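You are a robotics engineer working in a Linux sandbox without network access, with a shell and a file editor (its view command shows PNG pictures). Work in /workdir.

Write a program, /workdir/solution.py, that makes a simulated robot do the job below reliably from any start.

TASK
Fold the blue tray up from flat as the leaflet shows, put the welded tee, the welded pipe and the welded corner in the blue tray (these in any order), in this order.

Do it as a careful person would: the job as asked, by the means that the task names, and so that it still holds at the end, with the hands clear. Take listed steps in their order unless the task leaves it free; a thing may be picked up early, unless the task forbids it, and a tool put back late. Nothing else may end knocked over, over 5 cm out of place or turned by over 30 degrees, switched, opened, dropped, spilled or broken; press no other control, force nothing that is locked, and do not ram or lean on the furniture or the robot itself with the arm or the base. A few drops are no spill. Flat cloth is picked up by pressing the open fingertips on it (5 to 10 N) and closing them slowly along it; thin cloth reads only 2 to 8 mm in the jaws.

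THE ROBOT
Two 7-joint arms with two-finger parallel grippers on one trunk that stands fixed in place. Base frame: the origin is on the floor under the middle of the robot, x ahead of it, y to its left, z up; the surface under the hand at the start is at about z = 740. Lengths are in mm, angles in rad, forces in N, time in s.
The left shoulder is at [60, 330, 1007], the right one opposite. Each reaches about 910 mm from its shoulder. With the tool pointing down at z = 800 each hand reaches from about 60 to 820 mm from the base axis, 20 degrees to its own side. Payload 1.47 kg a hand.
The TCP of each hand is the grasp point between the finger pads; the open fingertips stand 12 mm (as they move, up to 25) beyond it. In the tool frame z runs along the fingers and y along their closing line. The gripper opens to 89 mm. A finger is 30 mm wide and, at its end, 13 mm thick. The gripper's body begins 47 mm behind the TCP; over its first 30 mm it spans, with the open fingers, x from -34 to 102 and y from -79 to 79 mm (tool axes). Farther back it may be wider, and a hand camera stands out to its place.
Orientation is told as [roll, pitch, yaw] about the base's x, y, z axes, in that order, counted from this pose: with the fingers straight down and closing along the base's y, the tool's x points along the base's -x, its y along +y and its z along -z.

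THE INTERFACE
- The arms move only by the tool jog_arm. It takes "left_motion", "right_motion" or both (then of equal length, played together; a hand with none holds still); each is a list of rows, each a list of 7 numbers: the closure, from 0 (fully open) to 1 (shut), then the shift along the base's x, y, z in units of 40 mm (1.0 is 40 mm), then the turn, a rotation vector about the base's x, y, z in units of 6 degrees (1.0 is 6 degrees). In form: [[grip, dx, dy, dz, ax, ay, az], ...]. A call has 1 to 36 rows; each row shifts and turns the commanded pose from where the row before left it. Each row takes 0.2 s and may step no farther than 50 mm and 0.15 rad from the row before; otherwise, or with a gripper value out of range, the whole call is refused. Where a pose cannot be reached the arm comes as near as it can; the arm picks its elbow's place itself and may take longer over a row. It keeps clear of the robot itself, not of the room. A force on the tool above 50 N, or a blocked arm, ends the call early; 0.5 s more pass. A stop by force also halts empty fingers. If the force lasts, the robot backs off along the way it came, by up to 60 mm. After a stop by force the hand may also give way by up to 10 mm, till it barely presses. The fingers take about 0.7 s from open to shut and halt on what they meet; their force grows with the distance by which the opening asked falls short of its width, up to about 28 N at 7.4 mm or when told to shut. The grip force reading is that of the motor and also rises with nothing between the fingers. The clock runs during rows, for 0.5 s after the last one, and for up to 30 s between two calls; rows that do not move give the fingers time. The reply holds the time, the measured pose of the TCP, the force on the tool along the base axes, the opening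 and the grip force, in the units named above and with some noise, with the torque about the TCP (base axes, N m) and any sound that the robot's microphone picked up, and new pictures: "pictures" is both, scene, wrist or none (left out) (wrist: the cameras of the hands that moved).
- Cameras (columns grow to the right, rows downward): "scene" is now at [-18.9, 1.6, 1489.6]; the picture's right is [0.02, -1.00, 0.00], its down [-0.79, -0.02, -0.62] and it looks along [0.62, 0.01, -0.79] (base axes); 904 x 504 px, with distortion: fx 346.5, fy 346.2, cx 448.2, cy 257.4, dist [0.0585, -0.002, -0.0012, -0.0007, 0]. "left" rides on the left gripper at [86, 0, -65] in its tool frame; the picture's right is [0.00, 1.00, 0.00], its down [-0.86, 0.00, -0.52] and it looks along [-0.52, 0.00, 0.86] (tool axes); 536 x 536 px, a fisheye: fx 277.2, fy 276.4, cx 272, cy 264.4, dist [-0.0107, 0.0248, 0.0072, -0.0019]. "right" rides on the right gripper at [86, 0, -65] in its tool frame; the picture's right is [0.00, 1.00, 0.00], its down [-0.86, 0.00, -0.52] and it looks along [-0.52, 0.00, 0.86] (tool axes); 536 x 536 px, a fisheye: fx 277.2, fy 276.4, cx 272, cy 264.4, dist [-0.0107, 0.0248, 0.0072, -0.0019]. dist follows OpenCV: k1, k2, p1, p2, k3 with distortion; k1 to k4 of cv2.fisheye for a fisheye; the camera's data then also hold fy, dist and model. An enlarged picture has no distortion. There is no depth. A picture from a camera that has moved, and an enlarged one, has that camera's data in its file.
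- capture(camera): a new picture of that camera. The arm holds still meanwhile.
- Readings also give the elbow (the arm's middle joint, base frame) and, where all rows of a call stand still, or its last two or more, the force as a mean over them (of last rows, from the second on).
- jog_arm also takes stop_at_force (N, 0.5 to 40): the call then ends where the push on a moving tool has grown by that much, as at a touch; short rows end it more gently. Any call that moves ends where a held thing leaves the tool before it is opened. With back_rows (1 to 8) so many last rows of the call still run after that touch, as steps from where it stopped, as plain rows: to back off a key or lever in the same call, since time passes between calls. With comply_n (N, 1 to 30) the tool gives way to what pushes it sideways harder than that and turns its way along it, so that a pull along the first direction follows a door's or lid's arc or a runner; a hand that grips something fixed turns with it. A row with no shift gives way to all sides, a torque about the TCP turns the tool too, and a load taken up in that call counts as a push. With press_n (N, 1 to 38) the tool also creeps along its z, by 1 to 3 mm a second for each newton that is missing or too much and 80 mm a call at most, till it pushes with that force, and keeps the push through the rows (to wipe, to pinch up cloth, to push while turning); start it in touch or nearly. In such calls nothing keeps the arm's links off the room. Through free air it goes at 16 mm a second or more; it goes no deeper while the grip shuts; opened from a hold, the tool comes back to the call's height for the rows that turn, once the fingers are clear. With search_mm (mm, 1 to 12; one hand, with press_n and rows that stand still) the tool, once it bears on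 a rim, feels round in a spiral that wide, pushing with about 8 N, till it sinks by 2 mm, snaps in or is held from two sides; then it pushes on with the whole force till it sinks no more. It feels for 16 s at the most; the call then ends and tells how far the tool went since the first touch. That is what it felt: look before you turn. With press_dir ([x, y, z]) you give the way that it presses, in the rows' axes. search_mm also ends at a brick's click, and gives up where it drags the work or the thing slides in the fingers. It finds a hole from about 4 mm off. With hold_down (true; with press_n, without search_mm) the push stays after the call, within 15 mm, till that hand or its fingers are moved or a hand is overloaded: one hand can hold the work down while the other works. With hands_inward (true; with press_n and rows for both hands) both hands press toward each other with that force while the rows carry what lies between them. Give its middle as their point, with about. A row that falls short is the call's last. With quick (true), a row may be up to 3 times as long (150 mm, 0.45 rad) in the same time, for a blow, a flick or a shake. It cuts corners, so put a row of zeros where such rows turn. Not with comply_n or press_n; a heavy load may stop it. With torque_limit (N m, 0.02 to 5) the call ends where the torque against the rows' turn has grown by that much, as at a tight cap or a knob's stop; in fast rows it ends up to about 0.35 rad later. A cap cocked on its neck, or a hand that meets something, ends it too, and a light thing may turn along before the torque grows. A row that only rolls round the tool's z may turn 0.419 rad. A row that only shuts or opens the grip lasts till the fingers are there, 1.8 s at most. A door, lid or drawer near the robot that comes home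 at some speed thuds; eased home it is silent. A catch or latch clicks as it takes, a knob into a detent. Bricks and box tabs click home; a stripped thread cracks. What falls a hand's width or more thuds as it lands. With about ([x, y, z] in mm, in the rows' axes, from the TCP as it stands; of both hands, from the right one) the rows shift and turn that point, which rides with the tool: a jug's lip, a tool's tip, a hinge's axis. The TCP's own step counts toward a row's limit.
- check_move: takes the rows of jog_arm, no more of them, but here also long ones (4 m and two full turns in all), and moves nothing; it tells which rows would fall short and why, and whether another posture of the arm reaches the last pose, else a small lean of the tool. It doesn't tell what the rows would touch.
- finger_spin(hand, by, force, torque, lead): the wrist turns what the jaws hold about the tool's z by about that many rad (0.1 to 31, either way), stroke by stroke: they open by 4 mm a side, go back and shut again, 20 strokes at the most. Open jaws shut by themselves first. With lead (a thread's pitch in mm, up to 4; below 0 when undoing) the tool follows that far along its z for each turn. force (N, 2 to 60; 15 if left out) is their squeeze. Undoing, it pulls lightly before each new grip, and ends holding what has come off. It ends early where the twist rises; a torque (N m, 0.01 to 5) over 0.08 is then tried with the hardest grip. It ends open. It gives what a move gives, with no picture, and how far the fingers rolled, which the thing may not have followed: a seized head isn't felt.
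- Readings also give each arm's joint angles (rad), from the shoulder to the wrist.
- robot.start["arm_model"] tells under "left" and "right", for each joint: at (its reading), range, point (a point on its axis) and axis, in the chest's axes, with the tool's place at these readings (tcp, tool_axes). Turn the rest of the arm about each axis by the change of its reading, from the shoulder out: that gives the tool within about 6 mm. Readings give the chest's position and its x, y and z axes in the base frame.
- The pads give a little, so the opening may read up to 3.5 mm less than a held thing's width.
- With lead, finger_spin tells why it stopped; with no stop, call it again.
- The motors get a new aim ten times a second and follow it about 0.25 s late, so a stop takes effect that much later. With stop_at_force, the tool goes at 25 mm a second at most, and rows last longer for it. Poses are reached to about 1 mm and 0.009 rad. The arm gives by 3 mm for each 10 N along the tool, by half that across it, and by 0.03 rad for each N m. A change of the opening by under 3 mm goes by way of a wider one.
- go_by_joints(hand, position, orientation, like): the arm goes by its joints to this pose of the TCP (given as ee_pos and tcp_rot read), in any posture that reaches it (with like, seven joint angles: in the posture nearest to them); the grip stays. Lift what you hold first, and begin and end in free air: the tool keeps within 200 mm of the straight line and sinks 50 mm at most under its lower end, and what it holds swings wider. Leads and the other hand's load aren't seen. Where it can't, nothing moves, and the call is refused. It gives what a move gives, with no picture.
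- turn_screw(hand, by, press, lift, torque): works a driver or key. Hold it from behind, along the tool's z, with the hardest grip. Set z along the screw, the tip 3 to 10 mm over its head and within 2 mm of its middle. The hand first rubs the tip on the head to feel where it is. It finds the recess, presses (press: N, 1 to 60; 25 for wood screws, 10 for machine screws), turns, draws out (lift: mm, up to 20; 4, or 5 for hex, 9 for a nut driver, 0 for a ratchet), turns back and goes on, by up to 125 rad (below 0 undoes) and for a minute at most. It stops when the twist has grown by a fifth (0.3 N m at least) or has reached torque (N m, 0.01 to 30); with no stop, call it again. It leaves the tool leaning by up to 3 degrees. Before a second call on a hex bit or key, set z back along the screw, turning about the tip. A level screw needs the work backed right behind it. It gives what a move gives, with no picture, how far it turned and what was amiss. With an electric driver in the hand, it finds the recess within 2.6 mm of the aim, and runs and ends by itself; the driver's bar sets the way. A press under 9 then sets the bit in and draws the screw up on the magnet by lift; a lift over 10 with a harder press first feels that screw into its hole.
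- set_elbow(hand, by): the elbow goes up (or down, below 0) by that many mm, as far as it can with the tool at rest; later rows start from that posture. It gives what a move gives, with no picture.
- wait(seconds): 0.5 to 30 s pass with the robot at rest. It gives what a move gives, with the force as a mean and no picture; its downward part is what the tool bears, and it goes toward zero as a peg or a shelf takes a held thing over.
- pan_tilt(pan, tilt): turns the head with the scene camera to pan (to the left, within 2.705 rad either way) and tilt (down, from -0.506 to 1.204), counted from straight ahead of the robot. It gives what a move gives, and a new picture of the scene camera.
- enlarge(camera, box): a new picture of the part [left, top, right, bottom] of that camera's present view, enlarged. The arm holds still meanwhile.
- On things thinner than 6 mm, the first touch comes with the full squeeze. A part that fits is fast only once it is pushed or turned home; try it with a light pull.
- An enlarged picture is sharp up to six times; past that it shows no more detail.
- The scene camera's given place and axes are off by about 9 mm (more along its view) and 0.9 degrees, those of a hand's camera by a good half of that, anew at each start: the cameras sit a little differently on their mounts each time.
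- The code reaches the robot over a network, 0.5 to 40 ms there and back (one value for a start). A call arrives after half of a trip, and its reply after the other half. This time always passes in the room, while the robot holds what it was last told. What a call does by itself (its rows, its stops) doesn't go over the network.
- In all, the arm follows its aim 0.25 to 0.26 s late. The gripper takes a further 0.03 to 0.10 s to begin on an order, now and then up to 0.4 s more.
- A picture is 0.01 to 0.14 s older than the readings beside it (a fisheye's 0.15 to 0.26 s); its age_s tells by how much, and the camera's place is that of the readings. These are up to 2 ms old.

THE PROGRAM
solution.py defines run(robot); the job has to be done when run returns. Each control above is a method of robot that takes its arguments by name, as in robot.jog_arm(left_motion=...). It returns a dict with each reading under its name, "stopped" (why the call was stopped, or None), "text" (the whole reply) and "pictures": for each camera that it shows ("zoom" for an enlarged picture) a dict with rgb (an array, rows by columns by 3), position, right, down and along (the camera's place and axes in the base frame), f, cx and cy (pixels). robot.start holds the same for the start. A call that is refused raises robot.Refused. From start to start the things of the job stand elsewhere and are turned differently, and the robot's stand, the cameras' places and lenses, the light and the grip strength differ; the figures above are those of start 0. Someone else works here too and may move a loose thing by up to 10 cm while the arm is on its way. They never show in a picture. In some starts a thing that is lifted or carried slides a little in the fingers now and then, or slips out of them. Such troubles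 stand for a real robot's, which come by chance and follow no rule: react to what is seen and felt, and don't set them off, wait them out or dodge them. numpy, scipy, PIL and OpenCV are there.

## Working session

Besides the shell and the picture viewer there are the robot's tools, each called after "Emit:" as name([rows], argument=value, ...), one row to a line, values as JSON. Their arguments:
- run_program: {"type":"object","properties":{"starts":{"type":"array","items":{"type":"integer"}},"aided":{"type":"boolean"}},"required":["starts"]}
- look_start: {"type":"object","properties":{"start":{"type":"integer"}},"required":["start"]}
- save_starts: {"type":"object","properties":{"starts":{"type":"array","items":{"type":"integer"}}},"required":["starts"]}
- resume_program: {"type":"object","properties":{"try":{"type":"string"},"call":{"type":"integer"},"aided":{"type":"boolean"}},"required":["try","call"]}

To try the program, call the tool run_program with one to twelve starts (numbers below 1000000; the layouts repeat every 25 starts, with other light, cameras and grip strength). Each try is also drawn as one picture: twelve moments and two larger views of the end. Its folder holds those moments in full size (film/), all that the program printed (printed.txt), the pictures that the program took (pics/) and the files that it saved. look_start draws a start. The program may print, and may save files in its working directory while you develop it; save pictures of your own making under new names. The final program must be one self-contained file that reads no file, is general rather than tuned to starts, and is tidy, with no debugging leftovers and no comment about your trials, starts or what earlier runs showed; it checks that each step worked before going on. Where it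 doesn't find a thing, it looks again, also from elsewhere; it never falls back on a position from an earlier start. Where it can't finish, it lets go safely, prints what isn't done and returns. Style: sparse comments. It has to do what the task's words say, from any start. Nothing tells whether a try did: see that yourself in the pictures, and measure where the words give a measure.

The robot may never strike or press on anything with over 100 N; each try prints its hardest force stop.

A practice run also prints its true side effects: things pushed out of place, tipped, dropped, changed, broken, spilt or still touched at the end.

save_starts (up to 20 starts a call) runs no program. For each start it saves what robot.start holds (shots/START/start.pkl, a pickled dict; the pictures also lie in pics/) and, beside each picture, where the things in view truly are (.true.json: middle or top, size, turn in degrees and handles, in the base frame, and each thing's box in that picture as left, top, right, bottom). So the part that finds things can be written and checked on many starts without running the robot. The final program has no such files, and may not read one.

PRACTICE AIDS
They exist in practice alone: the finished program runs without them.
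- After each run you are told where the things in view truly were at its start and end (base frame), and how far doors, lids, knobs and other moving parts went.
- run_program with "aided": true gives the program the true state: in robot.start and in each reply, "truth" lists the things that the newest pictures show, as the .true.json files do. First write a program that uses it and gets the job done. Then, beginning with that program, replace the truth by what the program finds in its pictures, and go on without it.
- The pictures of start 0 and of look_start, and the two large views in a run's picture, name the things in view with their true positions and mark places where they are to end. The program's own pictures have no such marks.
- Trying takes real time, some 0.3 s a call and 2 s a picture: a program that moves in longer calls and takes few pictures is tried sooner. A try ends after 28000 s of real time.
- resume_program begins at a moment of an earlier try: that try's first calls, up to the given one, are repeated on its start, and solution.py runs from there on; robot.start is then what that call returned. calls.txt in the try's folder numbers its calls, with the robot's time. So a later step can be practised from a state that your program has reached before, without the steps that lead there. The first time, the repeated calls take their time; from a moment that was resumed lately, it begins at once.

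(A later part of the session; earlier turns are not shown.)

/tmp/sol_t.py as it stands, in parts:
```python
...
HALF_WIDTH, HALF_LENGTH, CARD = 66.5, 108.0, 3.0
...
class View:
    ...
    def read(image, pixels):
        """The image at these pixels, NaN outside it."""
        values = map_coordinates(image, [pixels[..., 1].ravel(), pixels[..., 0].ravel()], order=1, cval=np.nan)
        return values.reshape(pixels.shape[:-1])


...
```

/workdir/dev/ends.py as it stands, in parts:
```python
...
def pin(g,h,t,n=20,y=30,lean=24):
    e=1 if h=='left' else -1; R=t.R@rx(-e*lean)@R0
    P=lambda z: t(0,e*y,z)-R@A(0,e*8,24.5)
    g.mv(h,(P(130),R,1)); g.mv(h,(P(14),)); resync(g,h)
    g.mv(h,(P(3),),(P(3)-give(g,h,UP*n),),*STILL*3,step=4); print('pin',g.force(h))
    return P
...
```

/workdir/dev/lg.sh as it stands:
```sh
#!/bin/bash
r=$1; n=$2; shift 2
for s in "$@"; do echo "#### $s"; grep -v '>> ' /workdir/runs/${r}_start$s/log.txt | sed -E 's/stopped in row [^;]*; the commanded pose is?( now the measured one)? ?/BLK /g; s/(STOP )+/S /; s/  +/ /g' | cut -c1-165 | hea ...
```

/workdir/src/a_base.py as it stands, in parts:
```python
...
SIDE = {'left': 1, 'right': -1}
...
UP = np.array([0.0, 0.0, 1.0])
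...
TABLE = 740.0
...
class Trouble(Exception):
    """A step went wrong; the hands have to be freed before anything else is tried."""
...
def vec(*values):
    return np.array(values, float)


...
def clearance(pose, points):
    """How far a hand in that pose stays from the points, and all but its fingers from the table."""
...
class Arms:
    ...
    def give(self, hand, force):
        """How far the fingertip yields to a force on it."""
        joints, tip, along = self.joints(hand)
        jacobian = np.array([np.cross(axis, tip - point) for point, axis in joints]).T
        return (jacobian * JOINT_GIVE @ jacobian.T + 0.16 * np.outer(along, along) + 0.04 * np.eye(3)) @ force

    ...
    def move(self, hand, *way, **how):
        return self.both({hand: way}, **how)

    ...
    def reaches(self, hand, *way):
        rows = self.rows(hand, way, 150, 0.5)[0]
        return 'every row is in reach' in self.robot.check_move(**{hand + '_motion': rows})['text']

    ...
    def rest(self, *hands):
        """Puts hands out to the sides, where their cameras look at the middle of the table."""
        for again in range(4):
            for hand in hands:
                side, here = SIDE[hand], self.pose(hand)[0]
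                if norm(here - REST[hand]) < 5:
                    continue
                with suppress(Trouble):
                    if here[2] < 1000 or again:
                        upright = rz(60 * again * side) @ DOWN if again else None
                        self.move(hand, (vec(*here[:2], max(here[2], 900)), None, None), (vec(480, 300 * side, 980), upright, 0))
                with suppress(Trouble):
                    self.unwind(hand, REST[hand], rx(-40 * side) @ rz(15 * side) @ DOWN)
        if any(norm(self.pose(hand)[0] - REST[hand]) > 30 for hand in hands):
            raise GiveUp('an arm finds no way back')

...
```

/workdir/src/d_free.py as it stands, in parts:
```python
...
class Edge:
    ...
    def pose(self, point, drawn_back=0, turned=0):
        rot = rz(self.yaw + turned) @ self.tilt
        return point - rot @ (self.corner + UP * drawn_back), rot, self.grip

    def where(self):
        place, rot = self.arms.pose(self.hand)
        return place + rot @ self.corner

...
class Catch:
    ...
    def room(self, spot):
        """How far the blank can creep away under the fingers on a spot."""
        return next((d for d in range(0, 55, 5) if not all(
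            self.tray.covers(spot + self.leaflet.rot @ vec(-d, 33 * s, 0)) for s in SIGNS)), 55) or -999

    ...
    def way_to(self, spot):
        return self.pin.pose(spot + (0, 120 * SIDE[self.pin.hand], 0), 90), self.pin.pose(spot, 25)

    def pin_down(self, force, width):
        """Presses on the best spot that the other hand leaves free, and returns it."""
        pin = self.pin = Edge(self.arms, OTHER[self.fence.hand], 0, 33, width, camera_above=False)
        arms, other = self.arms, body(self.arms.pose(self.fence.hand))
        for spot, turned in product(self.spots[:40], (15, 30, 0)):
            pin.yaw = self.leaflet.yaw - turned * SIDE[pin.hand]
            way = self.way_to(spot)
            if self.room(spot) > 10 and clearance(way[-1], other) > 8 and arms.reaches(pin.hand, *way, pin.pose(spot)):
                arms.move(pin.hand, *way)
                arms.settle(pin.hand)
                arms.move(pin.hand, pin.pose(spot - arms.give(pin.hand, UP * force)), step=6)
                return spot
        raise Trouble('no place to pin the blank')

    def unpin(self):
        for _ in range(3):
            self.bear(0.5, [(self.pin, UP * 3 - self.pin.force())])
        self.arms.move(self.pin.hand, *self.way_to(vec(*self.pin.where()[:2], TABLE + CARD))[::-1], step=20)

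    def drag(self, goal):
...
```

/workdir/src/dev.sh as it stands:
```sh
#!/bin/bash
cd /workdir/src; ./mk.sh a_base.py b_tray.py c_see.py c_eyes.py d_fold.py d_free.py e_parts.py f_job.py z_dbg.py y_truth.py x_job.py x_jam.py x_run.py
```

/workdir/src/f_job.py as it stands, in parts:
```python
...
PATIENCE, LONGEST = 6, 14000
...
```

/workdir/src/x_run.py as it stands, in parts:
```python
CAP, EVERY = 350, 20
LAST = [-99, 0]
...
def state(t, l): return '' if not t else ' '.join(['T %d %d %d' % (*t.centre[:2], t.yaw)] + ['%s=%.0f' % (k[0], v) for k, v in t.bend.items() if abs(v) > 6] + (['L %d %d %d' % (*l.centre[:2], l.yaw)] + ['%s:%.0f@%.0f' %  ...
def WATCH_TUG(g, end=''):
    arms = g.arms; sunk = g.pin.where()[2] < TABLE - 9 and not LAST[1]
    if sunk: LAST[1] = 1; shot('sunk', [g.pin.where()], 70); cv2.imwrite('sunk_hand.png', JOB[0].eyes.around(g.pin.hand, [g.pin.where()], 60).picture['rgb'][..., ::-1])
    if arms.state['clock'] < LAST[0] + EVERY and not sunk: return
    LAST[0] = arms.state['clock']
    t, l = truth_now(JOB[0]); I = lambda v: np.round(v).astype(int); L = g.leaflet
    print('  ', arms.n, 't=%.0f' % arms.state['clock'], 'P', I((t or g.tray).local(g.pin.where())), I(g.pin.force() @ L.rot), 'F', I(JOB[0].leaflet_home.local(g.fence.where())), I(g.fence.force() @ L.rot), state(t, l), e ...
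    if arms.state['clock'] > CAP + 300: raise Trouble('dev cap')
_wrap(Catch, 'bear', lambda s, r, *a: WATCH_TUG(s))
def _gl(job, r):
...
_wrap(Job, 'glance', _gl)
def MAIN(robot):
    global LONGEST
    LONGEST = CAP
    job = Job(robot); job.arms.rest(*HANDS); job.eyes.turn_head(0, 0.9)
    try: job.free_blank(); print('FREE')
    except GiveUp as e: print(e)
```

```bash
cd /workdir; diff <(sed -n '/^class Catch/,/^def put_back/p' solution.py) <(sed -n '/^class Catch/,/^def put_back/p' src/d_free.py) && echo same; grep -n "roomy" solution.py; cat dev/mock.py | head -60; python3 dev/mock.py 095_start54 90 40 2>&1 | cut -c1-170 | head -50
```

```text
same
1423:            roomy = leaflet.local(home.centre)[0] > min(depth - 17, 8) and not apart(leaflet, home, 45, 15)
1424:            if drags < 2 and not (roomy and catch.in_reach()):
"""No physics: replays recorded pictures and follows the rows, to catch Python errors."""
import sys, os, pickle, numpy as np, cv2
from scipy.spatial.transform import Rotation as R
os.makedirs('/tmp/mock', exist_ok=True); os.chdir('/tmp/mock')
recs = []
with open('/workdir/runs/%s/rec.pkl' % sys.argv[1], 'rb') as f:
    while True:
        try: recs.append(pickle.load(f))
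        except EOFError: break
layout = int(sys.argv[1].split('start')[1]) % 25
start = pickle.load(open('/workdir/shots/%d/start.pkl' % (layout if layout < 12 else 0), 'rb'))
class Robot:
    class Refused(Exception): pass
    def __init__(s): s.start = start; s.s = {k: v for k, v in start.items() if k != 'pictures'}; s.k = 0; s.calls = 0
    def reply(s, dt, **k):
        s.calls += 1
        if s.calls > int(sys.argv[2]): raise SystemExit('enough')
        s.s['clock'] += dt
        for h in ('left', 'right'): s.s[h + '_contact_force'] = [np.random.randn() * 20, 0, 15] if s.s[h + '_ee_pos'][2] < 800 else [0, 0, 0]
        return {**s.s, 'stopped': None, 'text': '', 'pictures': {}, 'truth': list(recs[0]['truth'].values()), **k}
    def jog_arm(s, **a):
        for h in ('left', 'right'):
            for r in a.get(h + '_motion', []):
                assert np.all(np.isfinite(r)) and np.linalg.norm(r[1:4]) < 1.26, r
                s.s[h + '_ee_pos'] = list(np.array(s.s[h + '_ee_pos']) + 40 * np.array(r[1:4]))
                s.s[h + '_tcp_rot'] = list((R.from_rotvec(np.radians(6) * np.array(r[4:])) * R.from_euler('xyz', s.s[h + '_tcp_rot'])).as_euler('xyz'))
        return s.reply(1)
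    def go_by_joints(s, hand, position, orientation, like): s.s[hand + '_ee_pos'], s.s[hand + '_tcp_rot'] = position, orientation; return s.reply(2)
    def wait(s, seconds): return s.reply(seconds)
    def check_move(s, **a): return {'text': 'every row is in reach'}
    def pan_tilt(s, **a): return s.reply(1, pictures={'scene': start['pictures']['scene']})
    def capture(s, camera): return s.reply(0)
    def enlarge(s, camera, box):
        for _ in recs:
            r = recs[s.k % len(recs)]; s.k += 1
            if camera in r['pics']: p = r['pics'][camera]; return s.reply(0, pictures={'zoom': {**p, 'rgb': cv2.imdecode(p['rgb'], 1)}})
g = {}; exec(compile(open('/workdir/solution.py').read(), 'solution.py', 'exec'), g)
try: g['run'](Robot())
except SystemExit: pass
print(*[l[:150] for l in open('log.txt').read().split('\n')[-int(sys.argv[3]):]], sep='\n')

== 10 t=7 T 564 -9 53 L 764 -25 11 e:1@7 i:12@-81 | true T 575 2 52
>> 11 push
   !! hand gap 7 at 13
   !! hand gap 9 at 14
   !! hand gap 11 at 15
   !! hand gap 11 at 16
   20 t=14 P [ -71 -118  -18] [30 -6 15] F [-14 -69  15] [-4  1 15] T 575 2 52 L 773 -6 5 e:1@-6 i:19@-94 
   !! hand gap 4 at 20
   !! hand gap 5 at 22
   !! hand gap 4 at 24
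   !! hand gap 5 at 26
   !! hand gap 9 at 28
   !! hand gap 12 at 30
== 43 t=31 T 543 -41 63 L 741 -53 24 e:17@48 i:23@-51 | true T 575 2 52
>> 44 push
   !! hand gap 1 at 46
  File "solution.py", line 198, in move
    return self.both({hand: way}, **how)
           ~~~~~~~~~^^^^^^^^^^^^^^^^^^^^
  File "solution.py", line 1628, in _both2
    if worst<3: raise RuntimeError('hands would meet')
                ^^^^^^^^^^^^^^^^^^^^^^^^^^^^^^^^^^^^^^
RuntimeError: hands would meet
```

```bash
cd /workdir; python3 - <<'E'
p='src/d_free.py'; s=open(p).read()
s=s.replace('''        return self.pin.pose(spot + (0, 120 * SIDE[self.pin.hand], 0), 90), self.pin.pose(spot, 25)
''','''        return [self.pin.pose(spot + (0, aside * SIDE[self.pin.hand], 0), 25 + aside / 2) for aside in (160, 110, 70, 35, 0)]
''')
s=s.replace('''            if self.room(spot) > 10 and clearance(way[-1], other) > 8 and arms.reaches(pin.hand, *way, pin.pose(spot)):
''','''            free = self.room(spot) > 10 and min(clearance(pose, other) for pose in way) > 10
            if free and arms.reaches(pin.hand, *way, pin.pose(spot)):
''')
open(p,'w').write(s)
E
grep -n "_both2" -B2 -A16 src/x_jam.py src/z_dbg.py src/x_job.py | head -50; src/dev.sh;  python3 dev/mock.py 095_start54 60 40 2>&1 | cut -c1-170 | grep -v "gap 1[0-9]" | head -30
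```

```text
src/z_dbg.py-35-    return np.linalg.norm(d,axis=2).min()
src/z_dbg.py-36-_both=Arms.both
src/z_dbg.py:37:def _both2(s,ways,step=40,swing=.14,**kw):
src/z_dbg.py-38-    p={h:list(s.aim[h]) for h in HANDS}; m={h:s.rows(h,w,step,swing)[0] for h,w in ways.items()}; worst=1e9
src/z_dbg.py-39-    for i in range(max(len(v) for v in m.values())):
src/z_dbg.py-40-        for h,v in m.items():
src/z_dbg.py-41-            if i<len(v): p[h]=[p[h][0]+40*np.array(v[i][1:4]),turn(np.radians(6*np.array(v[i][4:])))@p[h][1]]
src/z_dbg.py-42-        if np.linalg.norm(p['left'][0]-p['right'][0])<330: worst=min(worst,_gap(p['left'],p['right']))
src/z_dbg.py-43-    if worst<12: print('   !! hand gap %.0f at'%worst,getattr(s,'n',0))
src/z_dbg.py-44-    if worst<3: raise RuntimeError('hands would meet')
src/z_dbg.py-45-    return _both(s,ways,step,swing,**kw)
src/z_dbg.py:46:Arms.both=_both2
src/z_dbg.py-47-_ARM={'left': {'at': [0.68644, -0.26372, -0.24016, 1.9998, -0.06301, 1.39853, -2.67629], 'range': [[-3.05433, 3.05433], [-2.02458, 2.05949], [-3.05433, 3.05433], [-0.05236, 3.15905], [-3.05433, 3.05433], [-1.65806, 3.10669], [-3.05433, 3.05433]], 'point': [[60.0, 330.0, 0.0], [60.0, 330.0, 0.0], [0.9, 378.4, 282.9], [46.9, 356.8, 296.2], [362.6, 204.0, 313.6], [362.6, 204.0, 313.6], [430.5, 169.9, 216.6]], 'axis': [[0.0, 0.0, -1.0], [0.6337, 0.7736, 0.0], [0.2016, -0.1651, -0.9654], [0.4379, 0.8969, -0.062], [-0.8806, 0.4418, 0.1715], [0.4484, 0.8938, 0.0], [0.0, -0.0001, 1.0]], 'slides': [False, False, False, False, False, False, False], 'tcp': [430.5, 169.9, 66.8], 'tool_axes': [[-1.0, -0.0004, 0.0], [-0.0004, 1.0, 0.0001], [0.0, 0.0001, -1.0]]}, 'right': {'at': [1.4872, -0.42883, -0.88855, 2.05792, -0.3365, 1.37427, -2.4281], 'range': [[-3.05433, 3.05433], [-2.02458, 2.05949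], [-3.05433, 3.05433], [-0.05236, 3.15905], [-3.05433, 3.05433], [-1.65806, 3.10669], [-3.05433, 3.05433]], 'point': [[60.0, -330.0, 0.0], [60.0, -330.0, 0.0], [49.8, -451.4, 266.5], [92.9, -424.8, 280.2], [374.5, -215.1, 285.6], [374.5, -215.1, 285.6], [432.2, -165.4, 188.7]], 'axis': [[0.0, 0.0, 1.0], [-0.9965, 0.0835, 0.0], [-0.0347, -0.4144, 0.9094], [-0.5693, 0.7561, 0.3228], [0.7421, 0.6416, -0.194], [-0.6542, 0.7563, -0.0012], [0.0017, -0.0001, -1.0]], 'slides': [False, False, False, False, False, False, False], 'tcp': [432.4, -165.4, 38.9], 'tool_axes': [[-1.0, 0.0003, -0.0017], [0.0003, 1.0, -0.0001], [0.0017, -0.0001, -1.0]]}}
== 10 t=7 T 564 -9 53 L 764 -25 11 e:1@7 i:12@-81 | true T 575 2 52
>> 11 push
   20 t=14 P [ -72 -104  -18] [-5  1 15] F [ -5 -75  21] [-1  0 15] T 575 2 52 L 773 -6 5 e:1@-6 i:19@-94 
== 43 t=31 T 543 -41 63 L 741 -53 24 e:17@48 i:23@-51 | true T 575 2 52
>> 44 push
```

Emit:
run_program(starts=[54,50,64], aided=true)

```text
start 54: the program ran to its end; ended at 224 s after 152 calls; force stops 5, the hardest at 50 N; side effects: tray is still touched; tray does not stay where it was left; tray leaflet does not stay where it was left; picture: runs/096_start54/film.png
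truly, at the start (base frame, mm): blue tray middle [575.0, 10.0, 743.0], turned 139.0 degrees; welded tee middle [548.0, 291.0, 758.0], turned 26.0 degrees; blue tray inside top [573.0, 7.0, 744.0], turned 139.0 degrees; welded pipe middle [502.0, -254.0, 760.0], turned 11.0 degrees; welded corner middle [681.0, -272.0, 758.0], turned -160.0 degrees; blue tray right front ear middle [537.0, 172.0, 745.0], turned to -0.1 degrees (shut 90.0, open 0.0); blue tray right wall top middle [443.0, 125.0, 743.0], turned to -0.1 degrees (shut 90.0, open 0.0); blue tray right outer wall middle [470.0, 102.0, 743.0], turned to -0.2 degrees (shut 90.0, open 0.0); blue tray front wall middle [640.0, 84.0, 745.0], turned to -0.2 degrees (shut 90.0, open 0.0); blue tray right inner wall middle [417.0, 148.0, 743.0], turned to 0.1 degrees (shut 90.0, open 0.0); blue tray right back ear middle [410.0, 26.0, 742.0], turned to 0.1 degrees (shut 90.0, open 0.0); blue tray back wall middle [511.0, -64.0, 742.0], turned to 1.4 degrees (shut 90.0, open 0.0); blue tray left front ear middle [740.0, -5.0, 746.0], turned to 1.4 degrees (shut 90.0, open 0.0); blue tray left back ear middle [613.0, -151.0, 742.0], turned to 0.5 degrees (shut 90.0, open 0.0); leaflet middle [867.0, 2.0, 874.0], turned -85.0 degrees; blue tray left outer wall middle [681.0, -82.0, 744.0], turned to 1.3 degrees (shut 90.0, open 0.0)
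truly, at the end (base frame, mm): blue tray middle [526.0, -37.0, 743.0], turned 153.0 degrees; welded tee middle [548.0, 291.0, 758.0], turned 26.0 degrees; blue tray inside top [525.0, -40.0, 744.0], turned 153.0 degrees; welded pipe middle [502.0, -254.0, 760.0], turned 11.0 degrees; welded corner middle [681.0, -272.0, 758.0], turned -160.0 degrees; blue tray left inner wall middle [713.0, -131.0, 745.0], turned to -0.4 degrees (shut 90.0, open 0.0); blue tray left wall top middle [682.0, -116.0, 745.0], turned to -0.2 degrees (shut 90.0, open 0.0); blue tray left front ear middle [690.0, -12.0, 745.0], turned to 1.0 degrees (shut 90.0, open 0.0); blue tray left outer wall middle [651.0, -100.0, 744.0], turned to 1.6 degrees (shut 90.0, open 0.0); blue tray left back ear middle [603.0, -184.0, 742.0], turned to 0.4 degrees (shut 90.0, open 0.0); blue tray back wall middle [482.0, -124.0, 741.0], turned to 1.1 degrees (shut 90.0, open 0.0); leaflet middle [853.0, -89.0, 874.0], turned -70.0 degrees; blue tray front wall middle [571.0, 51.0, 745.0], turned to 0.7 degrees (shut 90.0, open 0.0); blue tray right back ear middle [362.0, -62.0, 742.0], turned to 0.5 degrees (shut 90.0, open 0.0); blue tray right outer wall middle [402.0, 26.0, 743.0], turned to 0.3 degrees (shut 90.0, open 0.0); blue tray right front ear middle [450.0, 110.0, 745.0], turned to -0.2 degrees (shut 90.0, open 0.0)
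truly, parts that move: blue tray right front ear turns from 90 (shut) to 0 (open) degrees: -0.1 at the start, -0.2 to 0 on the way, -0.2 at the end; blue tray right wall top turns from 90 (shut) to 0 (open) degrees: -0.1 at the start, -0.8 to -0 on the way, -0.8 at the end; blue tray right outer wall turns from 90 (shut) to 0 (open) degrees: -0.2 at the start, -0.2 to 0.6 on the way, 0.3 at the end; blue tray front wall turns from 90 (shut) to 0 (open) degrees: -0.2 at the start, -1.1 to 0.8 on the way, 0.7 at the end; blue tray right inner wall turns from 90 (shut) to 0 (open) degrees: 0.1 at the start, -0.2 to 0.1 on the way, -0.2 at the end; blue tray right back ear turns from 90 (shut) to 0 (open) degrees: 0.1 at the start, -0 to 0.5 on the way, 0.5 at the end; blue tray back wall turns from 90 (shut) to 0 (open) degrees: 1.4 at the start, 0.9 to 2.2 on the way, 1.1 at the end; blue tray left front ear turns from 90 (shut) to 0 (open) degrees: 1.4 at the start, 0 to 2 on the way, 1 at the end

start 50: the program ran to its end; ended at 372 s after 186 calls; force stops 12, the hardest at 50 N; side effects: none; picture: runs/096_start50/film.png
truly, at the start (base frame, mm): blue tray middle [618.0, -36.0, 743.0], turned 74.0 degrees; welded tee middle [564.0, 298.0, 758.0], turned 31.0 degrees; blue tray inside top [614.0, -35.0, 744.0], turned 74.0 degrees; welded pipe middle [548.0, -401.0, 760.0], turned -156.0 degrees; welded corner middle [609.0, -439.0, 758.0], turned -97.0 degrees; blue tray back wall middle [524.0, -9.0, 742.0], turned to 0.0 degrees (shut 90.0, open 0.0); blue tray left inner wall middle [561.0, -237.0, 744.0], turned to -0.0 degrees (shut 90.0, open 0.0); blue tray left back ear middle [488.0, -139.0, 743.0], turned to -0.0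 degrees (shut 90.0, open 0.0); blue tray left wall top middle [571.0, -204.0, 744.0], turned to -0.0 degrees (shut 90.0, open 0.0); blue tray right back ear middle [562.0, 120.0, 742.0], turned to 0.4 degrees (shut 90.0, open 0.0); blue tray left outer wall middle [580.0, -171.0, 744.0], turned to -0.3 degrees (shut 90.0, open 0.0); blue tray right outer wall middle [656.0, 99.0, 742.0], turned to 0.2 degrees (shut 90.0, open 0.0); blue tray left front ear middle [675.0, -192.0, 744.0], turned to -0.0 degrees (shut 90.0, open 0.0); blue tray right wall top middle [666.0, 133.0, 742.0], turned to 0.0 degrees (shut 90.0, open 0.0)
truly, at the end (base frame, mm): blue tray middle [652.0, 26.0, 742.0], turned 81.0 degrees; welded tee middle [564.0, 298.0, 758.0], turned 31.0 degrees; blue tray inside top [648.0, 27.0, 743.0], turned 81.0 degrees; welded pipe middle [548.0, -401.0, 760.0], turned -156.0 degrees; welded corner middle [609.0, -439.0, 758.0], turned -97.0 degrees; long apron middle [604.0, -751.0, 767.0], turned 0.0 degrees; blue tray right back ear middle [577.0, 174.0, 742.0], turned to 0.3 degrees (shut 90.0, open 0.0); blue tray left inner wall middle [620.0, -180.0, 742.0], turned to -0.1 degrees (shut 90.0, open 0.0); blue tray right inner wall middle [684.0, 233.0, 742.0], turned to -0.0 degrees (shut 90.0, open 0.0); blue tray right wall top middle [679.0, 199.0, 742.0], turned to -0.0 degrees (shut 90.0, open 0.0); long apron middle [604.0, -797.0, 767.0], turned 0.0 degrees; blue tray left wall top middle [625.0, -146.0, 742.0], turned to -0.1 degrees (shut 90.0, open 0.0)
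truly, parts that move: blue tray back wall turns from 90 (shut) to 0 (open) degrees: 0 at the start, 0 to 1.8 on the way, 0.1 at the end; blue tray left inner wall turns from 90 (shut) to 0 (open) degrees: -0 at the start, -0.1 to -0 on the way, -0.1 at the end; blue tray left back ear turns from 90 (shut) to 0 (open) degrees: -0 at the start, -0 to 1.2 on the way, 1.2 at the end; blue tray left wall top turns from 90 (shut) to 0 (open) degrees: -0 at the start, -0.3 to 0.2 on the way, -0.1 at the end; blue tray right back ear turns from 90 (shut) to 0 (open) degrees: 0.4 at the start, -0.1 to 1.2 on the way, 0.3 at the end; blue tray left outer wall turns from 90 (shut) to 0 (open) degrees: -0.3 at the start, -0.3 to 3.1 on the way, 0.2 at the end; blue tray right outer wall turns from 90 (shut) to 0 (open) degrees: 0.2 at the start, -0.1 to 2 on the way, 0.1 at the end; blue tray left front ear turns from 90 (shut) to 0 (open) degrees: -0 at the start, -0 to 0.1 on the way, 0.1 at the end
FREE

start 64: the program ran to its end; ended at 27 s after 12 calls; force stops 0; side effects: none; picture: runs/096_start64/film.png
truly, at the start (base frame, mm): blue tray middle [591.0, 7.0, 741.0], turned 75.0 degrees; welded tee middle [459.0, 378.0, 758.0], turned -90.0 degrees; blue tray inside top [588.0, 8.0, 743.0], turned 75.0 degrees; welded pipe middle [583.0, -272.0, 760.0], turned -132.0 degrees; welded corner middle [602.0, -341.0, 758.0], turned -141.0 degrees; blue tray left back ear middle [463.0, -98.0, 741.0], turned to 0.0 degrees (shut 90.0, open 0.0); blue tray left inner wall middle [537.0, -195.0, 741.0], turned to 0.0 degrees (shut 90.0, open 0.0); blue tray left wall top middle [546.0, -162.0, 741.0], turned to 0.0 degrees (shut 90.0, open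 0.0); blue tray left outer wall middle [555.0, -128.0, 741.0], turned to 0.0 degrees (shut 90.0, open 0.0); blue tray back wall middle [497.0, 32.0, 741.0], turned to 0.0 degrees (shut 90.0, open 0.0); blue tray right back ear middle [533.0, 162.0, 741.0], turned to 0.0 degrees (shut 90.0, open 0.0); blue tray left front ear middle [650.0, -148.0, 741.0], turned to 0.0 degrees (shut 90.0, open 0.0); blue tray right outer wall middle [628.0, 142.0, 741.0], turned to 0.0 degrees (shut 90.0, open 0.0); blue tray right wall top middle [637.0, 176.0, 741.0], turned to 0.0 degrees (shut 90.0, open 0.0); blue tray front wall middle [686.0, -18.0, 741.0], turned to 0.0 degrees (shut 90.0, open 0.0); blue tray right inner wall middle [645.0, 209.0, 741.0], turned to 0.0 degrees (shut 90.0, open 0.0)
truly, at the end (base frame, mm): blue tray middle [591.0, 7.0, 741.0], turned 75.0 degrees; welded tee middle [459.0, 378.0, 758.0], turned -90.0 degrees; blue tray inside top [588.0, 8.0, 743.0], turned 75.0 degrees; welded pipe middle [583.0, -272.0, 760.0], turned -132.0 degrees; welded corner middle [602.0, -341.0, 758.0], turned -141.0 degrees; blue tray left inner wall middle [537.0, -195.0, 741.0], turned to 0.0 degrees (shut 90.0, open 0.0); blue tray right back ear middle [533.0, 162.0, 741.0], turned to 0.0 degrees (shut 90.0, open 0.0); long apron middle [604.0, -751.0, 767.0], turned 0.0 degrees; blue tray left wall top middle [546.0, -162.0, 741.0], turned to 0.0 degrees (shut 90.0, open 0.0); blue tray right inner wall middle [645.0, 209.0, 741.0], turned to 0.0 degrees (shut 90.0, open 0.0); blue tray right wall top middle [637.0, 176.0, 741.0], turned to 0.0 degrees (shut 90.0, open 0.0); blue tray left outer wall middle [555.0, -128.0, 741.0], turned to 0.0 degrees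 (shut 90.0, open 0.0); long apron middle [604.0, -797.0, 767.0], turned 0.0 degrees; blue tray left back ear middle [463.0, -98.0, 741.0], turned to 0.0 degrees (shut 90.0, open 0.0)
truly, parts that move: blue tray left back ear turns from 90 (shut) to 0 (open) degrees: 0 at the start, 0 to 0 on the way, 0 at the end; blue tray left inner wall turns from 90 (shut) to 0 (open) degrees: 0 at the start, 0 to 0 on the way, 0 at the end; blue tray left wall top turns from 90 (shut) to 0 (open) degrees: 0 at the start, 0 to 0 on the way, 0 at the end; blue tray left outer wall turns from 90 (shut) to 0 (open) degrees: 0 at the start, 0 to 0 on the way, 0 at the end; blue tray back wall turns from 90 (shut) to 0 (open) degrees: 0 at the start, 0 to 0 on the way, 0 at the end; blue tray right back ear turns from 90 (shut) to 0 (open) degrees: 0 at the start, 0 to 0 on the way, 0 at the end; blue tray left front ear turns from 90 (shut) to 0 (open) degrees: 0 at the start, 0 to 0 on the way, 0 at the end; blue tray right outer wall turns from 90 (shut) to 0 (open) degrees: 0 at the start, 0 to 0 on the way, 0 at the end
FREE
```

```bash
cd /workdir; dev/lg.sh 096 40 54 50 64; sed -n 1,60p runs/096_start54/trace.txt | cut -c1-110 | awk 'NR>4'
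```

```text
#### 54
== 11 t=14 T 564 -8 52 L 764 -23 10 e:1@5 i:11@-83 | true T 574 -7 54
 !! hand gap 11 at 14
 !! hand gap 11 at 15
S 39 t=64 P [-62 -68 2] [ 3 -2 40] F [ 13 -83 15] [-6 -3 7] T 587 -18 55 L 793 -48 12 e:0@27 i:12@-60 
S 60 t=84 P [-68 -64 2] [ 7 -4 41] F [ 30 -82 17] [-13 0 8] T 597 -12 56 L 806 -52 14 e:1@42 i:11@-46 
== 87 t=114 T 589 -5 55 L 804 -74 14 e:3@72 i:12@-17 | true T 599 0 56
== 108 t=157 T 540 2 55 L 760 -88 14 e:4@95 i:12@5 | true T 548 3 57
S drag: BLK 
== 123 t=192 T 517 -16 59 L 747 -112 18 e:6@118 i:14@25 | true T 524 -19 61
 !! hand gap 11 at 126
 !! hand gap 11 at 127
S push: BLK 
 !! hand gap 0 at 130
 File "solution.py", line 198, in move
 return self.both({hand: way}, **how)
 ~~~~~~~~~^^^^^^^^^^^^^^^^^^^^
 File "solution.py", line 1629, in _both2
 if worst<3: raise RuntimeError('hands would meet')
 ^^^^^^^^^^^^^^^^^^^^^^^^^^^^^^^^^^^^^^
RuntimeError: hands would meet

#### 50
== 10 t=13 T 614 -28 -16 L 750 -88 -1 w:16@108 e:21@160 | true T 618 -36 -16
== 30 t=51 T 603 -29 -15 L 739 -87 0 w:17@108 e:23@160 | true T 608 -36 -15
 56 t=116 P [-54 79 2] [ 7 3 38] F [ -9 152 13] [-17 -1 9] T 618 -34 -16 L 756 -94 0 w:16@110 e:21@160 
 62 t=141 P [-53 80 2] [11 3 38] F [ -6 152 13] [-19 -2 10] T 621 -35 -15 L 759 -95 0 w:15@112 e:19@162 
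 72 t=178 P [-53 79 2] [13 3 37] F [ -1 152 13] [-19 -1 11] T 623 -36 -15 L 762 -96 0 w:14@113 e:18@162 
 80 t=198 P [-53 80 2] [13 3 39] F [ 1 152 13] [-22 0 11] T 624 -37 -15 L 764 -96 0 w:13@114 e:17@161 
 84 t=222 P [-55 79 2] [15 4 36] F [ 3 152 13] [-21 -1 12] T 626 -37 -15 L 766 -96 0 w:13@114 e:17@161 
 92 t=242 P [-54 79 2] [16 2 38] F [ 6 151 13] [-24 0 12] T 627 -37 -14 L 768 -94 -1 w:8@118 e:12@161 
BLK 108 t=262 P [-54 79 3] [10 5 35] F [ 10 151 13] [-21 -1 9] T 630 -37 -14 L 771 -94 -1 w:8@118 e:12@161 
S 125 t=283 P [-75 5 2] [ 0 0 11] F [ 27 157 14] [0 0 0] T 653 27 -9 L 803 -18 2 e:1@165 
== 150 t=313 T 649 29 -9 L 809 -12 1 | true T 652 26 -9
== 156 t=313 T 649 29 -9 L 809 -12 1 | true T 652 26 -9
== 162 t=313 T 649 29 -9 L 809 -12 1 | true T 652 26 -9
== 168 t=313 T 649 29 -9 L 809 -12 1 | true T 652 26 -9
FREE
#### 64
== 10 t=11 T 588 2 -15 L 765 27 10 | true T 591 7 -15
FREE
5 jog_ l [439.7 460.3 260. ] [-0.1 -0.3  0.4] w89.0 r [ 440.  -459.9  259.8] [ 0.4  0.4 -0.4] w88.6 | [-1.9  1
6 pan_ l [439.7 460.3 260. ] [ 0.5 -0.1  0.2] w89.0 r [ 439.9 -459.9  259.8] [-0.2  0.   1. ] w88.6 | [-1.9  1
13 jog_ l [439.6 460.  260. ] [ 0.8 -0.3 -0.1] w89.0 r [ 754.9 -107.    34.2] [-0.7  0.2  0.9] w88.6 | [-1.9  
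14 jog_ l [439.6 460.  260.1] [-0.4  0.1  0. ] w89.0 r [ 778.2 -103.3   33.6] [-0.2 -0.7  0.2] w88.6 | [-1.9  
15 jog_ l [ 603.9 -107.5   52.4] [-0.7  0.3 -1. ] w0.0 r [ 778.2 -103.4   33.6] [-1.1  0.2 -0.7] w88.6 | [ 0. 
16 jog_ l [ 603.9 -107.3   52.8] [-0.2  0.2 -0.5] w0.0 r [ 778.2 -103.3   33.6] [ 0.8 -0.3  0.9] w88.6 | [ 0. 
17 jog_ l [ 611.3 -109.3   31. ] [-1.1 -0.5 19.8] w0.0 r [ 777.7 -103.2   34.4] [0.4 0.1 0.6] w88.6 | [ 0.   1
18 jog_ l [ 611.3 -109.1   30.9] [-11.7   8.2  46.5] w0.0 r [ 779.4 -103.8   33.1] [ 0.7 -0.3  0.4] w88.6 | [ 
19 wait l [ 611.3 -109.1   30.9] [-6.   4.6 38.1] w0.0 r [ 779.3 -103.7   33.4] [-0.2 -0.2  0.7] w88.6 | [ 0. 
20 jog_ l [ 612.1 -109.    31.8] [-0.1  0.1  1.3] w0.0 r [ 782.  -104.2   32.5] [ 1.2  0.  -0.3] w88.6 | [ 0.1
21 jog_ l [ 610.7 -109.5   31.5] [-6.8  6.  20.7] w0.0 r [ 783.8 -103.9   32.7] [-0.6 -0.3 -0.3] w88.6 | [ 0.1
22 wait l [ 609.8 -109.7   31.8] [ 0.5 -1.   7.6] w0.0 r [ 783.7 -103.9   32.7] [-0.7  0.1 -0.1] w88.6 | [ 0.1
23 jog_ l [ 608.8 -109.1   31.5] [-6.4  3.8 27.1] w0.0 r [ 785.1 -103.5   32.6] [-2.  -0.7  2. ] w89.1 | [ 0. 
24 wait l [ 608.4 -108.7   31.5] [ 0.8 -1.3 12.5] w0.0 r [ 785.1 -103.8   32.1] [0.  0.7 0.4] w89.1 | [ 0.   1
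25 jog_ l [ 608.1 -108.5   31.1] [-8.8  7.2 39.7] w0.0 r [ 786.3 -102.8   32.7] [-2.8 -1.1  2.3] w89.1 | [ 0. 
26 wait l [ 607.7 -108.3   31. ] [ 2.7 -1.7 25.2] w0.0 r [ 786.5 -102.9   33.1] [-3.  -2.   3.6] w89.1 | [ 0. 
27 jog_ l [ 607.9 -107.9   32. ] [ 0.5 -0.1  2.4] w0.0 r [ 788.3 -102.4   33.3] [0.2 0.  0.5] w89.1 | [ 0.1  1
28 jog_ l [ 607.4 -107.6   31.5] [ 0.6 -0.2  6.9] w0.0 r [ 789.4 -102.    33.6] [-2.4 -0.4  3.4] w89.1 | [ 0.1
29 wait l [ 606.5 -107.5   31.7] [-0.1 -1.1  4.7] w0.0 r [ 789.7 -102.3   33.2] [-0.8  0.8  1.5] w88.8 | [ 0.1
30 jog_ l [ 606.5 -107.3   31.5] [-5.9  5.8 27.4] w0.0 r [ 791.1 -101.    33.1] [-3.4 -1.5  1.8] w89.3 | [ 0.1
31 wait l [ 606.1 -107.3   31.4] [-0.9  2.  20. ] w0.0 r [ 791.8 -101.8   33.4] [-1.9 -1.2  2.2] w89.8 | [ 0.1
32 jog_ l [ 605.8 -106.9   31.2] [-5.1  3.8 35.3] w0.0 r [ 793.2 -101.4   34. ] [-3.3 -1.5  3. ] w89.8 | [ 0.1
33 wait l [ 605.6 -106.5   31.2] [ 5.1 -3.5 19.6] w0.0 r [ 793.8 -101.7   33.9] [-3.7  0.9  2.8] w90.1 | [ 0.1
34 jog_ l [ 604.9 -106.8   31. ] [ 4.  -3.7 31.2] w0.0 r [ 794.8 -101.3   33.7] [-1.3 -0.2  1.6] w90.1 | [ 0.1
35 wait l [ 604.7 -107.    30.9] [ 0.  -0.2 37.7] w0.0 r [ 795.2 -101.1   33.9] [-1.4 -1.   2. ] w90.1 | [ 0.1
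36 jog_ l [ 604.8 -106.9   30.9] [-5.7  4.  43.4] w0.0 r [ 795.6 -101.3   33.8] [-7.5 -2.8  4.5] w90.4 | [ 0.1
37 wait l [ 605.  -106.8   30.9] [ 4.8 -3.  30.5] w0.0 r [ 796.6 -101.7   34.3] [-3.2 -1.   2.5] w90.1 | [ 0.1
38 jog_ l [ 605.1 -106.7   30.8] [ 1.3 -0.9 39.5] w0.0 r [ 797.2 -101.9   33.9] [-7.4 -2.5  7.2] w90.3 | [ 0.1
39 wait l [ 605.2 -106.6   30.8] [ 2.9 -1.7 40.4] w0.0 r [ 797.7 -102.1   34.1] [-5.  -3.9  7.4] w90.3 | [ 0.1
40 jog_ l [ 605.9 -106.6   30.9] [ 2.6 -2.2 38.1] w0.0 r [ 798.9 -102.3   35.5] [-15.7  -2.9   8.4] w90.3 | [ 
41 wait l [ 606.3 -106.5   30.9] [-3.2  2.7 46.9] w0.0 r [ 800.3 -102.3   36.2] [-6.4 -2.2  4.5] w90.3 | [ 0.1
42 jog_ l [ 606.9 -106.5   31. ] [ 2.3 -1.4 32.2] w0.0 r [ 801.5 -102.3   36. ] [-11.8  -2.6   5.5] w90.3 | [ 
43 wait l [ 607.4 -106.4   31. ] [ 6.5 -3.4 27.7] w0.0 r [ 802.5 -102.6   36.4] [-9.2 -1.7  4.9] w89.9 | [ 0.1
44 jog_ l [ 608.  -106.4   31.7] [-0.7  0.9  4.2] w0.0 r [ 803.4 -102.1   36.6] [-1.3  0.2  1.9] w89.9 | [ 0.1
45 jog_ l [ 608.7 -106.8   31.5] [ 3.5  0.3 12.2] w0.0 r [ 803.8 -100.9   35.3] [-2.6 -0.5  2. ] w89.9 | [ 0.1
46 wait l [ 608.5 -106.8   31.4] [ 2.8 -1.9  8.1] w0.0 r [ 803.8 -101.    34.7] [-2.2 -0.3  1.8] w89.9 | [ 0.1
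47 jog_ l [ 608.4 -106.6   31.2] [ 1.9 -0.5 21.8] w0.0 r [ 804.8 -100.8   33.8] [-3.8 -1.   2.2] w89.9 | [ 0.1
48 wait l [ 608.4 -106.5   31.2] [ 1.3 -1.9 20.5] w0.0 r [ 805.1 -100.8   33.8] [-1.9 -0.7  1.2] w89.9 | [ 0.1
49 jog_ l [ 608.2 -106.2   31. ] [ 7.1 -3.8 23.8] w0.0 r [ 805.8 -100.8   33.2] [-6.7 -0.2  4.4] w89.9 | [ 0.1
50 wait l [ 608.2 -106.2   31. ] [ 4.7 -2.1 25.2] w0.0 r [ 806.3 -100.5   33.4] [-4.5 -2.3  5.1] w89.9 | [ 0.1
51 jog_ l [ 608.1 -105.9   30.8] [ 3.8 -2.6 35.3] w0.0 r [ 807.6 -100.    34.3] [-9.6 -3.2  6.3] w89.9 | [ 0.1
52 wait l [ 608.2 -105.8   30.8] [ 4.6 -0.6 36.8] w0.0 r [808.6 -99.9  35.2] [-5.9  0.2  3.9] w89.5 | [ 0.1  1
53 jog_ l [ 608.4 -105.7   30.8] [ 5.4 -2.4 32.7] w0.0 r [809.4 -99.7  35.1] [-10.4  -4.3   7.3] w89.5 | [ 0.1
54 wait l [ 608.6 -105.4   30.6] [ 5.2 -0.9 36.2] w0.0 r [810.2 -98.8  35.7] [-7.2 -1.2  5.6] w89.5 | [ 0.1  1
55 jog_ l [ 608.8 -105.2   30.6] [ 4.1 -1.3 37.8] w0.0 r [810.7 -98.6  35.7] [-9.6 -2.5  5.8] w89.5 | [ 0.1  1
56 wait l [ 609.1 -104.9   30.6] [ 5.2 -0.2 37.9] w0.0 r [811.5 -98.6  35.9] [-6.9 -1.7  4.3] w89.5 | [ 0.1  1
57 jog_ l [ 609.3 -104.5   30.6] [ 6.5 -1.6 37.6] w0.0 r [811.8 -98.9  35.2] [-13.1  -4.4   8.9] w89.5 | [ 0.1
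58 wait l [ 609.7 -104.1   30.6] [ 9.1 -5.8 33. ] w0.0 r [812.3 -98.7  35.3] [-10.3  -3.4   8.3] w89.5 | [ 0.1
59 jog_ l [ 609.8 -104.    30.6] [ 6.7 -0.5 43.6] w0.0 r [813.3 -98.9  35.2] [-14.8  -2.4   9.1] w89.5 | [ 0.1
60 wait l [ 610.2 -103.6   30.6] [ 7.6 -2.5 41. ] w0.0 r [813.9 -98.7  35.6] [-12.9  -2.5   8.5] w89.5 | [ 0.1
61 jog_ l [ 610.6 -103.2   30.5] [10.2 -3.  35.8] w0.0 r [814.4 -98.7  35.4] [-16.5  -2.9  11. ] w89.5 | [ 0.1
62 wait l [ 611.  -102.9   30.6] [ 7.4 -1.9 39.6] w0.0 r [815.1 -98.8  35.4] [-11.4  -2.7   8.3] w89.5 | [ 0.1
63 jog_ l [ 611.7 -103.1   30.9] [ 3.7  4.8 32.6] w0.0 r [815.8 -98.4  36.2] [-5.9 -1.3  6. ] w89.5 | [ 0.1  1
64 wait l [ 611.8 -103.1   30.9] [ 5.5  3.4 30.4] w0.0 r [816.2 -98.5  36.4] [-7.  -1.4  5.9] w89.1 | [ 0.1  1
65 jog_ l [ 611.9 -103.3   31.1] [ 3.3  2.3 22.2] w0.0 r [815.9 -98.9  37.1] [-1.7  0.1  1.9] w89.1 | [ 0.1  1
66 wait l [ 611.6 -103.3   31.1] [ 1.4  4.9 27.3] w0.0 r [815.8 -99.1  36.6] [-4.2 -1.3  2.4] w89.1 | [ 0.1  1
```

```bash
cd /workdir; python3 - <<'E'
p='src/d_free.py'; s=open(p).read()
s=s.replace('''                arms.move(pin.hand, pin.pose(spot - arms.give(pin.hand, UP * force)), step=6)
''','''                with suppress(Trouble):
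                    arms.move(pin.hand, pin.pose(spot - arms.give(pin.hand, UP * force)), step=6)
''')
s=s.replace('''        self.arms.move(self.pin.hand, *self.way_to(vec(*self.pin.where()[:2], TABLE + CARD))[::-1], step=20)
''','''        for _ in range(3):
            with suppress(Trouble):
                return self.arms.move(self.pin.hand, *self.way_to(vec(*self.pin.where()[:2], TABLE + CARD))[::-1], step=20)
''')
open(p,'w').write(s)
p='src/x_run.py'; s=open(p).read()
s=s.replace('CAP, EVERY = 350, 20','CAP, EVERY = 2600, 120\nLONGEST, PATIENCE = CAP, 6')
s=s[:s.index('def MAIN(robot):')]
s=s.replace("    if arms.state['clock'] > CAP + 300: raise Trouble('dev cap')\n","")
open(p,'w').write(s)
E
cat src/x_job.py | cut -c1-200 | head -70; src/dev.sh; python3 dev/mock.py 095_start69 80 12 2>&1 | cut -c1-170
```

```text
_zoom = Eyes.zoom
def _zoom2(s, cam, pts, grain=2.0):
    v = _zoom(s, cam, pts, grain); s.arms.state['errors'] = dict(s.errors); record('zoom', s.arms, {cam: v.picture}); return v
Eyes.zoom = _zoom2
def sp(p): return '%s/%s(%.0f %.0f %.0f)' % (p.name, p.roll, *p.centre[:2], p.yaw)
def _wrap(cls, name, after):
    f = getattr(cls, name)
    def g(s, *a, **k):
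        r = f(s, *a, **k); after(s, r, *a); return r
    g.__name__ = name; setattr(cls, name, g)
_wrap(Job, 'look', lambda s, r: print(s.arms.n, show(s.tray), ('| ' + show(true_tray())) if TRUTH else ''))
_wrap(Job, 'survey', lambda s, r: print('   parts', *[sp(p) for p in s.parts], 'front', s.table.front(40), 'leaflet %.0f %.0f %.1f' % (*s.table.leaflet.centre[:2], s.table.leaflet.yaw) if s.table.leaf
_wrap(Job, 'check_inside', lambda s, r: print('   inside', *[sp(p) for p in s.inside]))
_att = Job.attempt
def _att2(s, step, *a):
    print('>>', s.arms.n, step.__name__, *[sp(x) if isinstance(x, Part) else x for x in a if isinstance(x, (str, int, Part, list))]); return _att(s, step, *a)
Job.attempt = _att2
_pick = pick
def pick(arms, hand, g):
    print('   pick', hand, sp(g.part), 'yaw %.0f lean %.0f w %.0f' % (g.yaw, g.lean, g.width)); _pick(arms, hand, g); print('   width', arms.width(hand))
_bring = bring
def bring(arms, hand, g, goal, floor):
    print('   to', sp(goal)); _bring(arms, hand, g, goal, floor)
_run = run
def run(robot):
    import traceback, sys
    try: (MAIN or _run)(robot)
    except Exception: print(*traceback.format_exc().split('\n')[-8:], sep='\n')
    _print(open('log.txt').read()[-200:].split('\n')[-2])
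MAIN = None
def resumed(robot, err, tray=None):
    s = robot.start
    r = robot.jog_arm(pictures='both', **{h + '_motion': [[closure(s[h + '_gripper_width']), 0, 0, 0, 0, 0, 0]] for h in HANDS})
    s.update(r); job = Job(robot)
    job.eyes.errors.update({k: np.array(v) for k, v in err.items()})
    if tray:
        x, y, yaw, *b = tray
        keys = [('wall', 1), ('wall', -1), ('ear', 1, 1), ('ear', -1, 1), ('ear', 1, -1), ('ear', -1, -1)] + [(n, e) for e in SIGNS for n in ('outer', 'strip', 'inner')]
        job.tray = Tray(x, y, yaw).bent(dict(zip(keys, b)))
    return job
SNAPS = []
def snap(job, pts, cams=('scene',), margin=60):
    for c in cams: SNAPS.append(job.eyes.around(c, pts, margin).picture['rgb'])
def sheet(cols=4, w=400, name='sheet.png'):
    ims = [cv2.resize(i, (w, w * 3 // 4), interpolation=cv2.INTER_AREA) for i in SNAPS]
    ims += [ims[0] * 0] * (-len(ims) % cols)
    cv2.imwrite(name, np.vstack([np.hstack(ims[k:k + cols]) for k in range(0, len(ims), cols)])[..., ::-1])
WATCH = []; WHOLE = True
_mv = Arms.move
def _mv2(s, h, *way, **kw):
    if not WATCH or h != WATCH[0]: return _mv(s, h, *way, **kw)
    r = True
    for w in ([way] if WHOLE else [[x] for x in way]):
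        r = _mv(s, h, *w, **kw)
        if w[0] is STILL[0] or s.pose(h)[0][2] > 860: continue
        s.call('capture', camera='scene'); e = SIDE[h]
        if TRUTH:
            b = true_tray()
            print('   ', s.n, len(SNAPS), 'p', s.pose(h)[0] - (0, 0, 740), s.force(h), 'w', s.width(h), '%.0f %.0f %.0f |' % (b.bend['outer', e], b.bend['strip', e], b.flap(e)), ' '.join('%.0f' % b.be
        if len(WATCH) > 1: WATCH[1]()
    return r
Arms.move = _mv2
_TR = open('trace.txt', 'w', buffering=1)
_call3 = Arms.call
def _call4(s, control, **a):
    r = _call3(s, control, **a)
    if control != 'enlarge' and 'left_ee_pos' in r:
        _print(s.n, control[:4], *['%s %s %s w%.1f' % (h[0], s.pose(h)[0] - (0, 0, 740), s.force(h), s.width(h)) for h in HANDS], '|', *[np.round(s.state[h + '_joint angles'], 1) for h in HANDS], file
    return r
== 11 t=8 T 653 -19 1 L 783 -80 15 w:43@112 e:47@192 | true T 665 -17 2
>> 12 drag
== 31 t=22 T 639 -21 3 L 770 -80 16 w:42@111 e:46@192 | true T 665 -17 2
>> 32 push
   41 t=28 P [-85  50 -12] [-21   6  15] F [-20 149  22] [25 -7 15] T 665 -17 2 
== 64 t=46 T 652 -16 0 L 797 -76 17 w:36@129 e:42@190 | true T 665 -17 2
>> 65 drag
```

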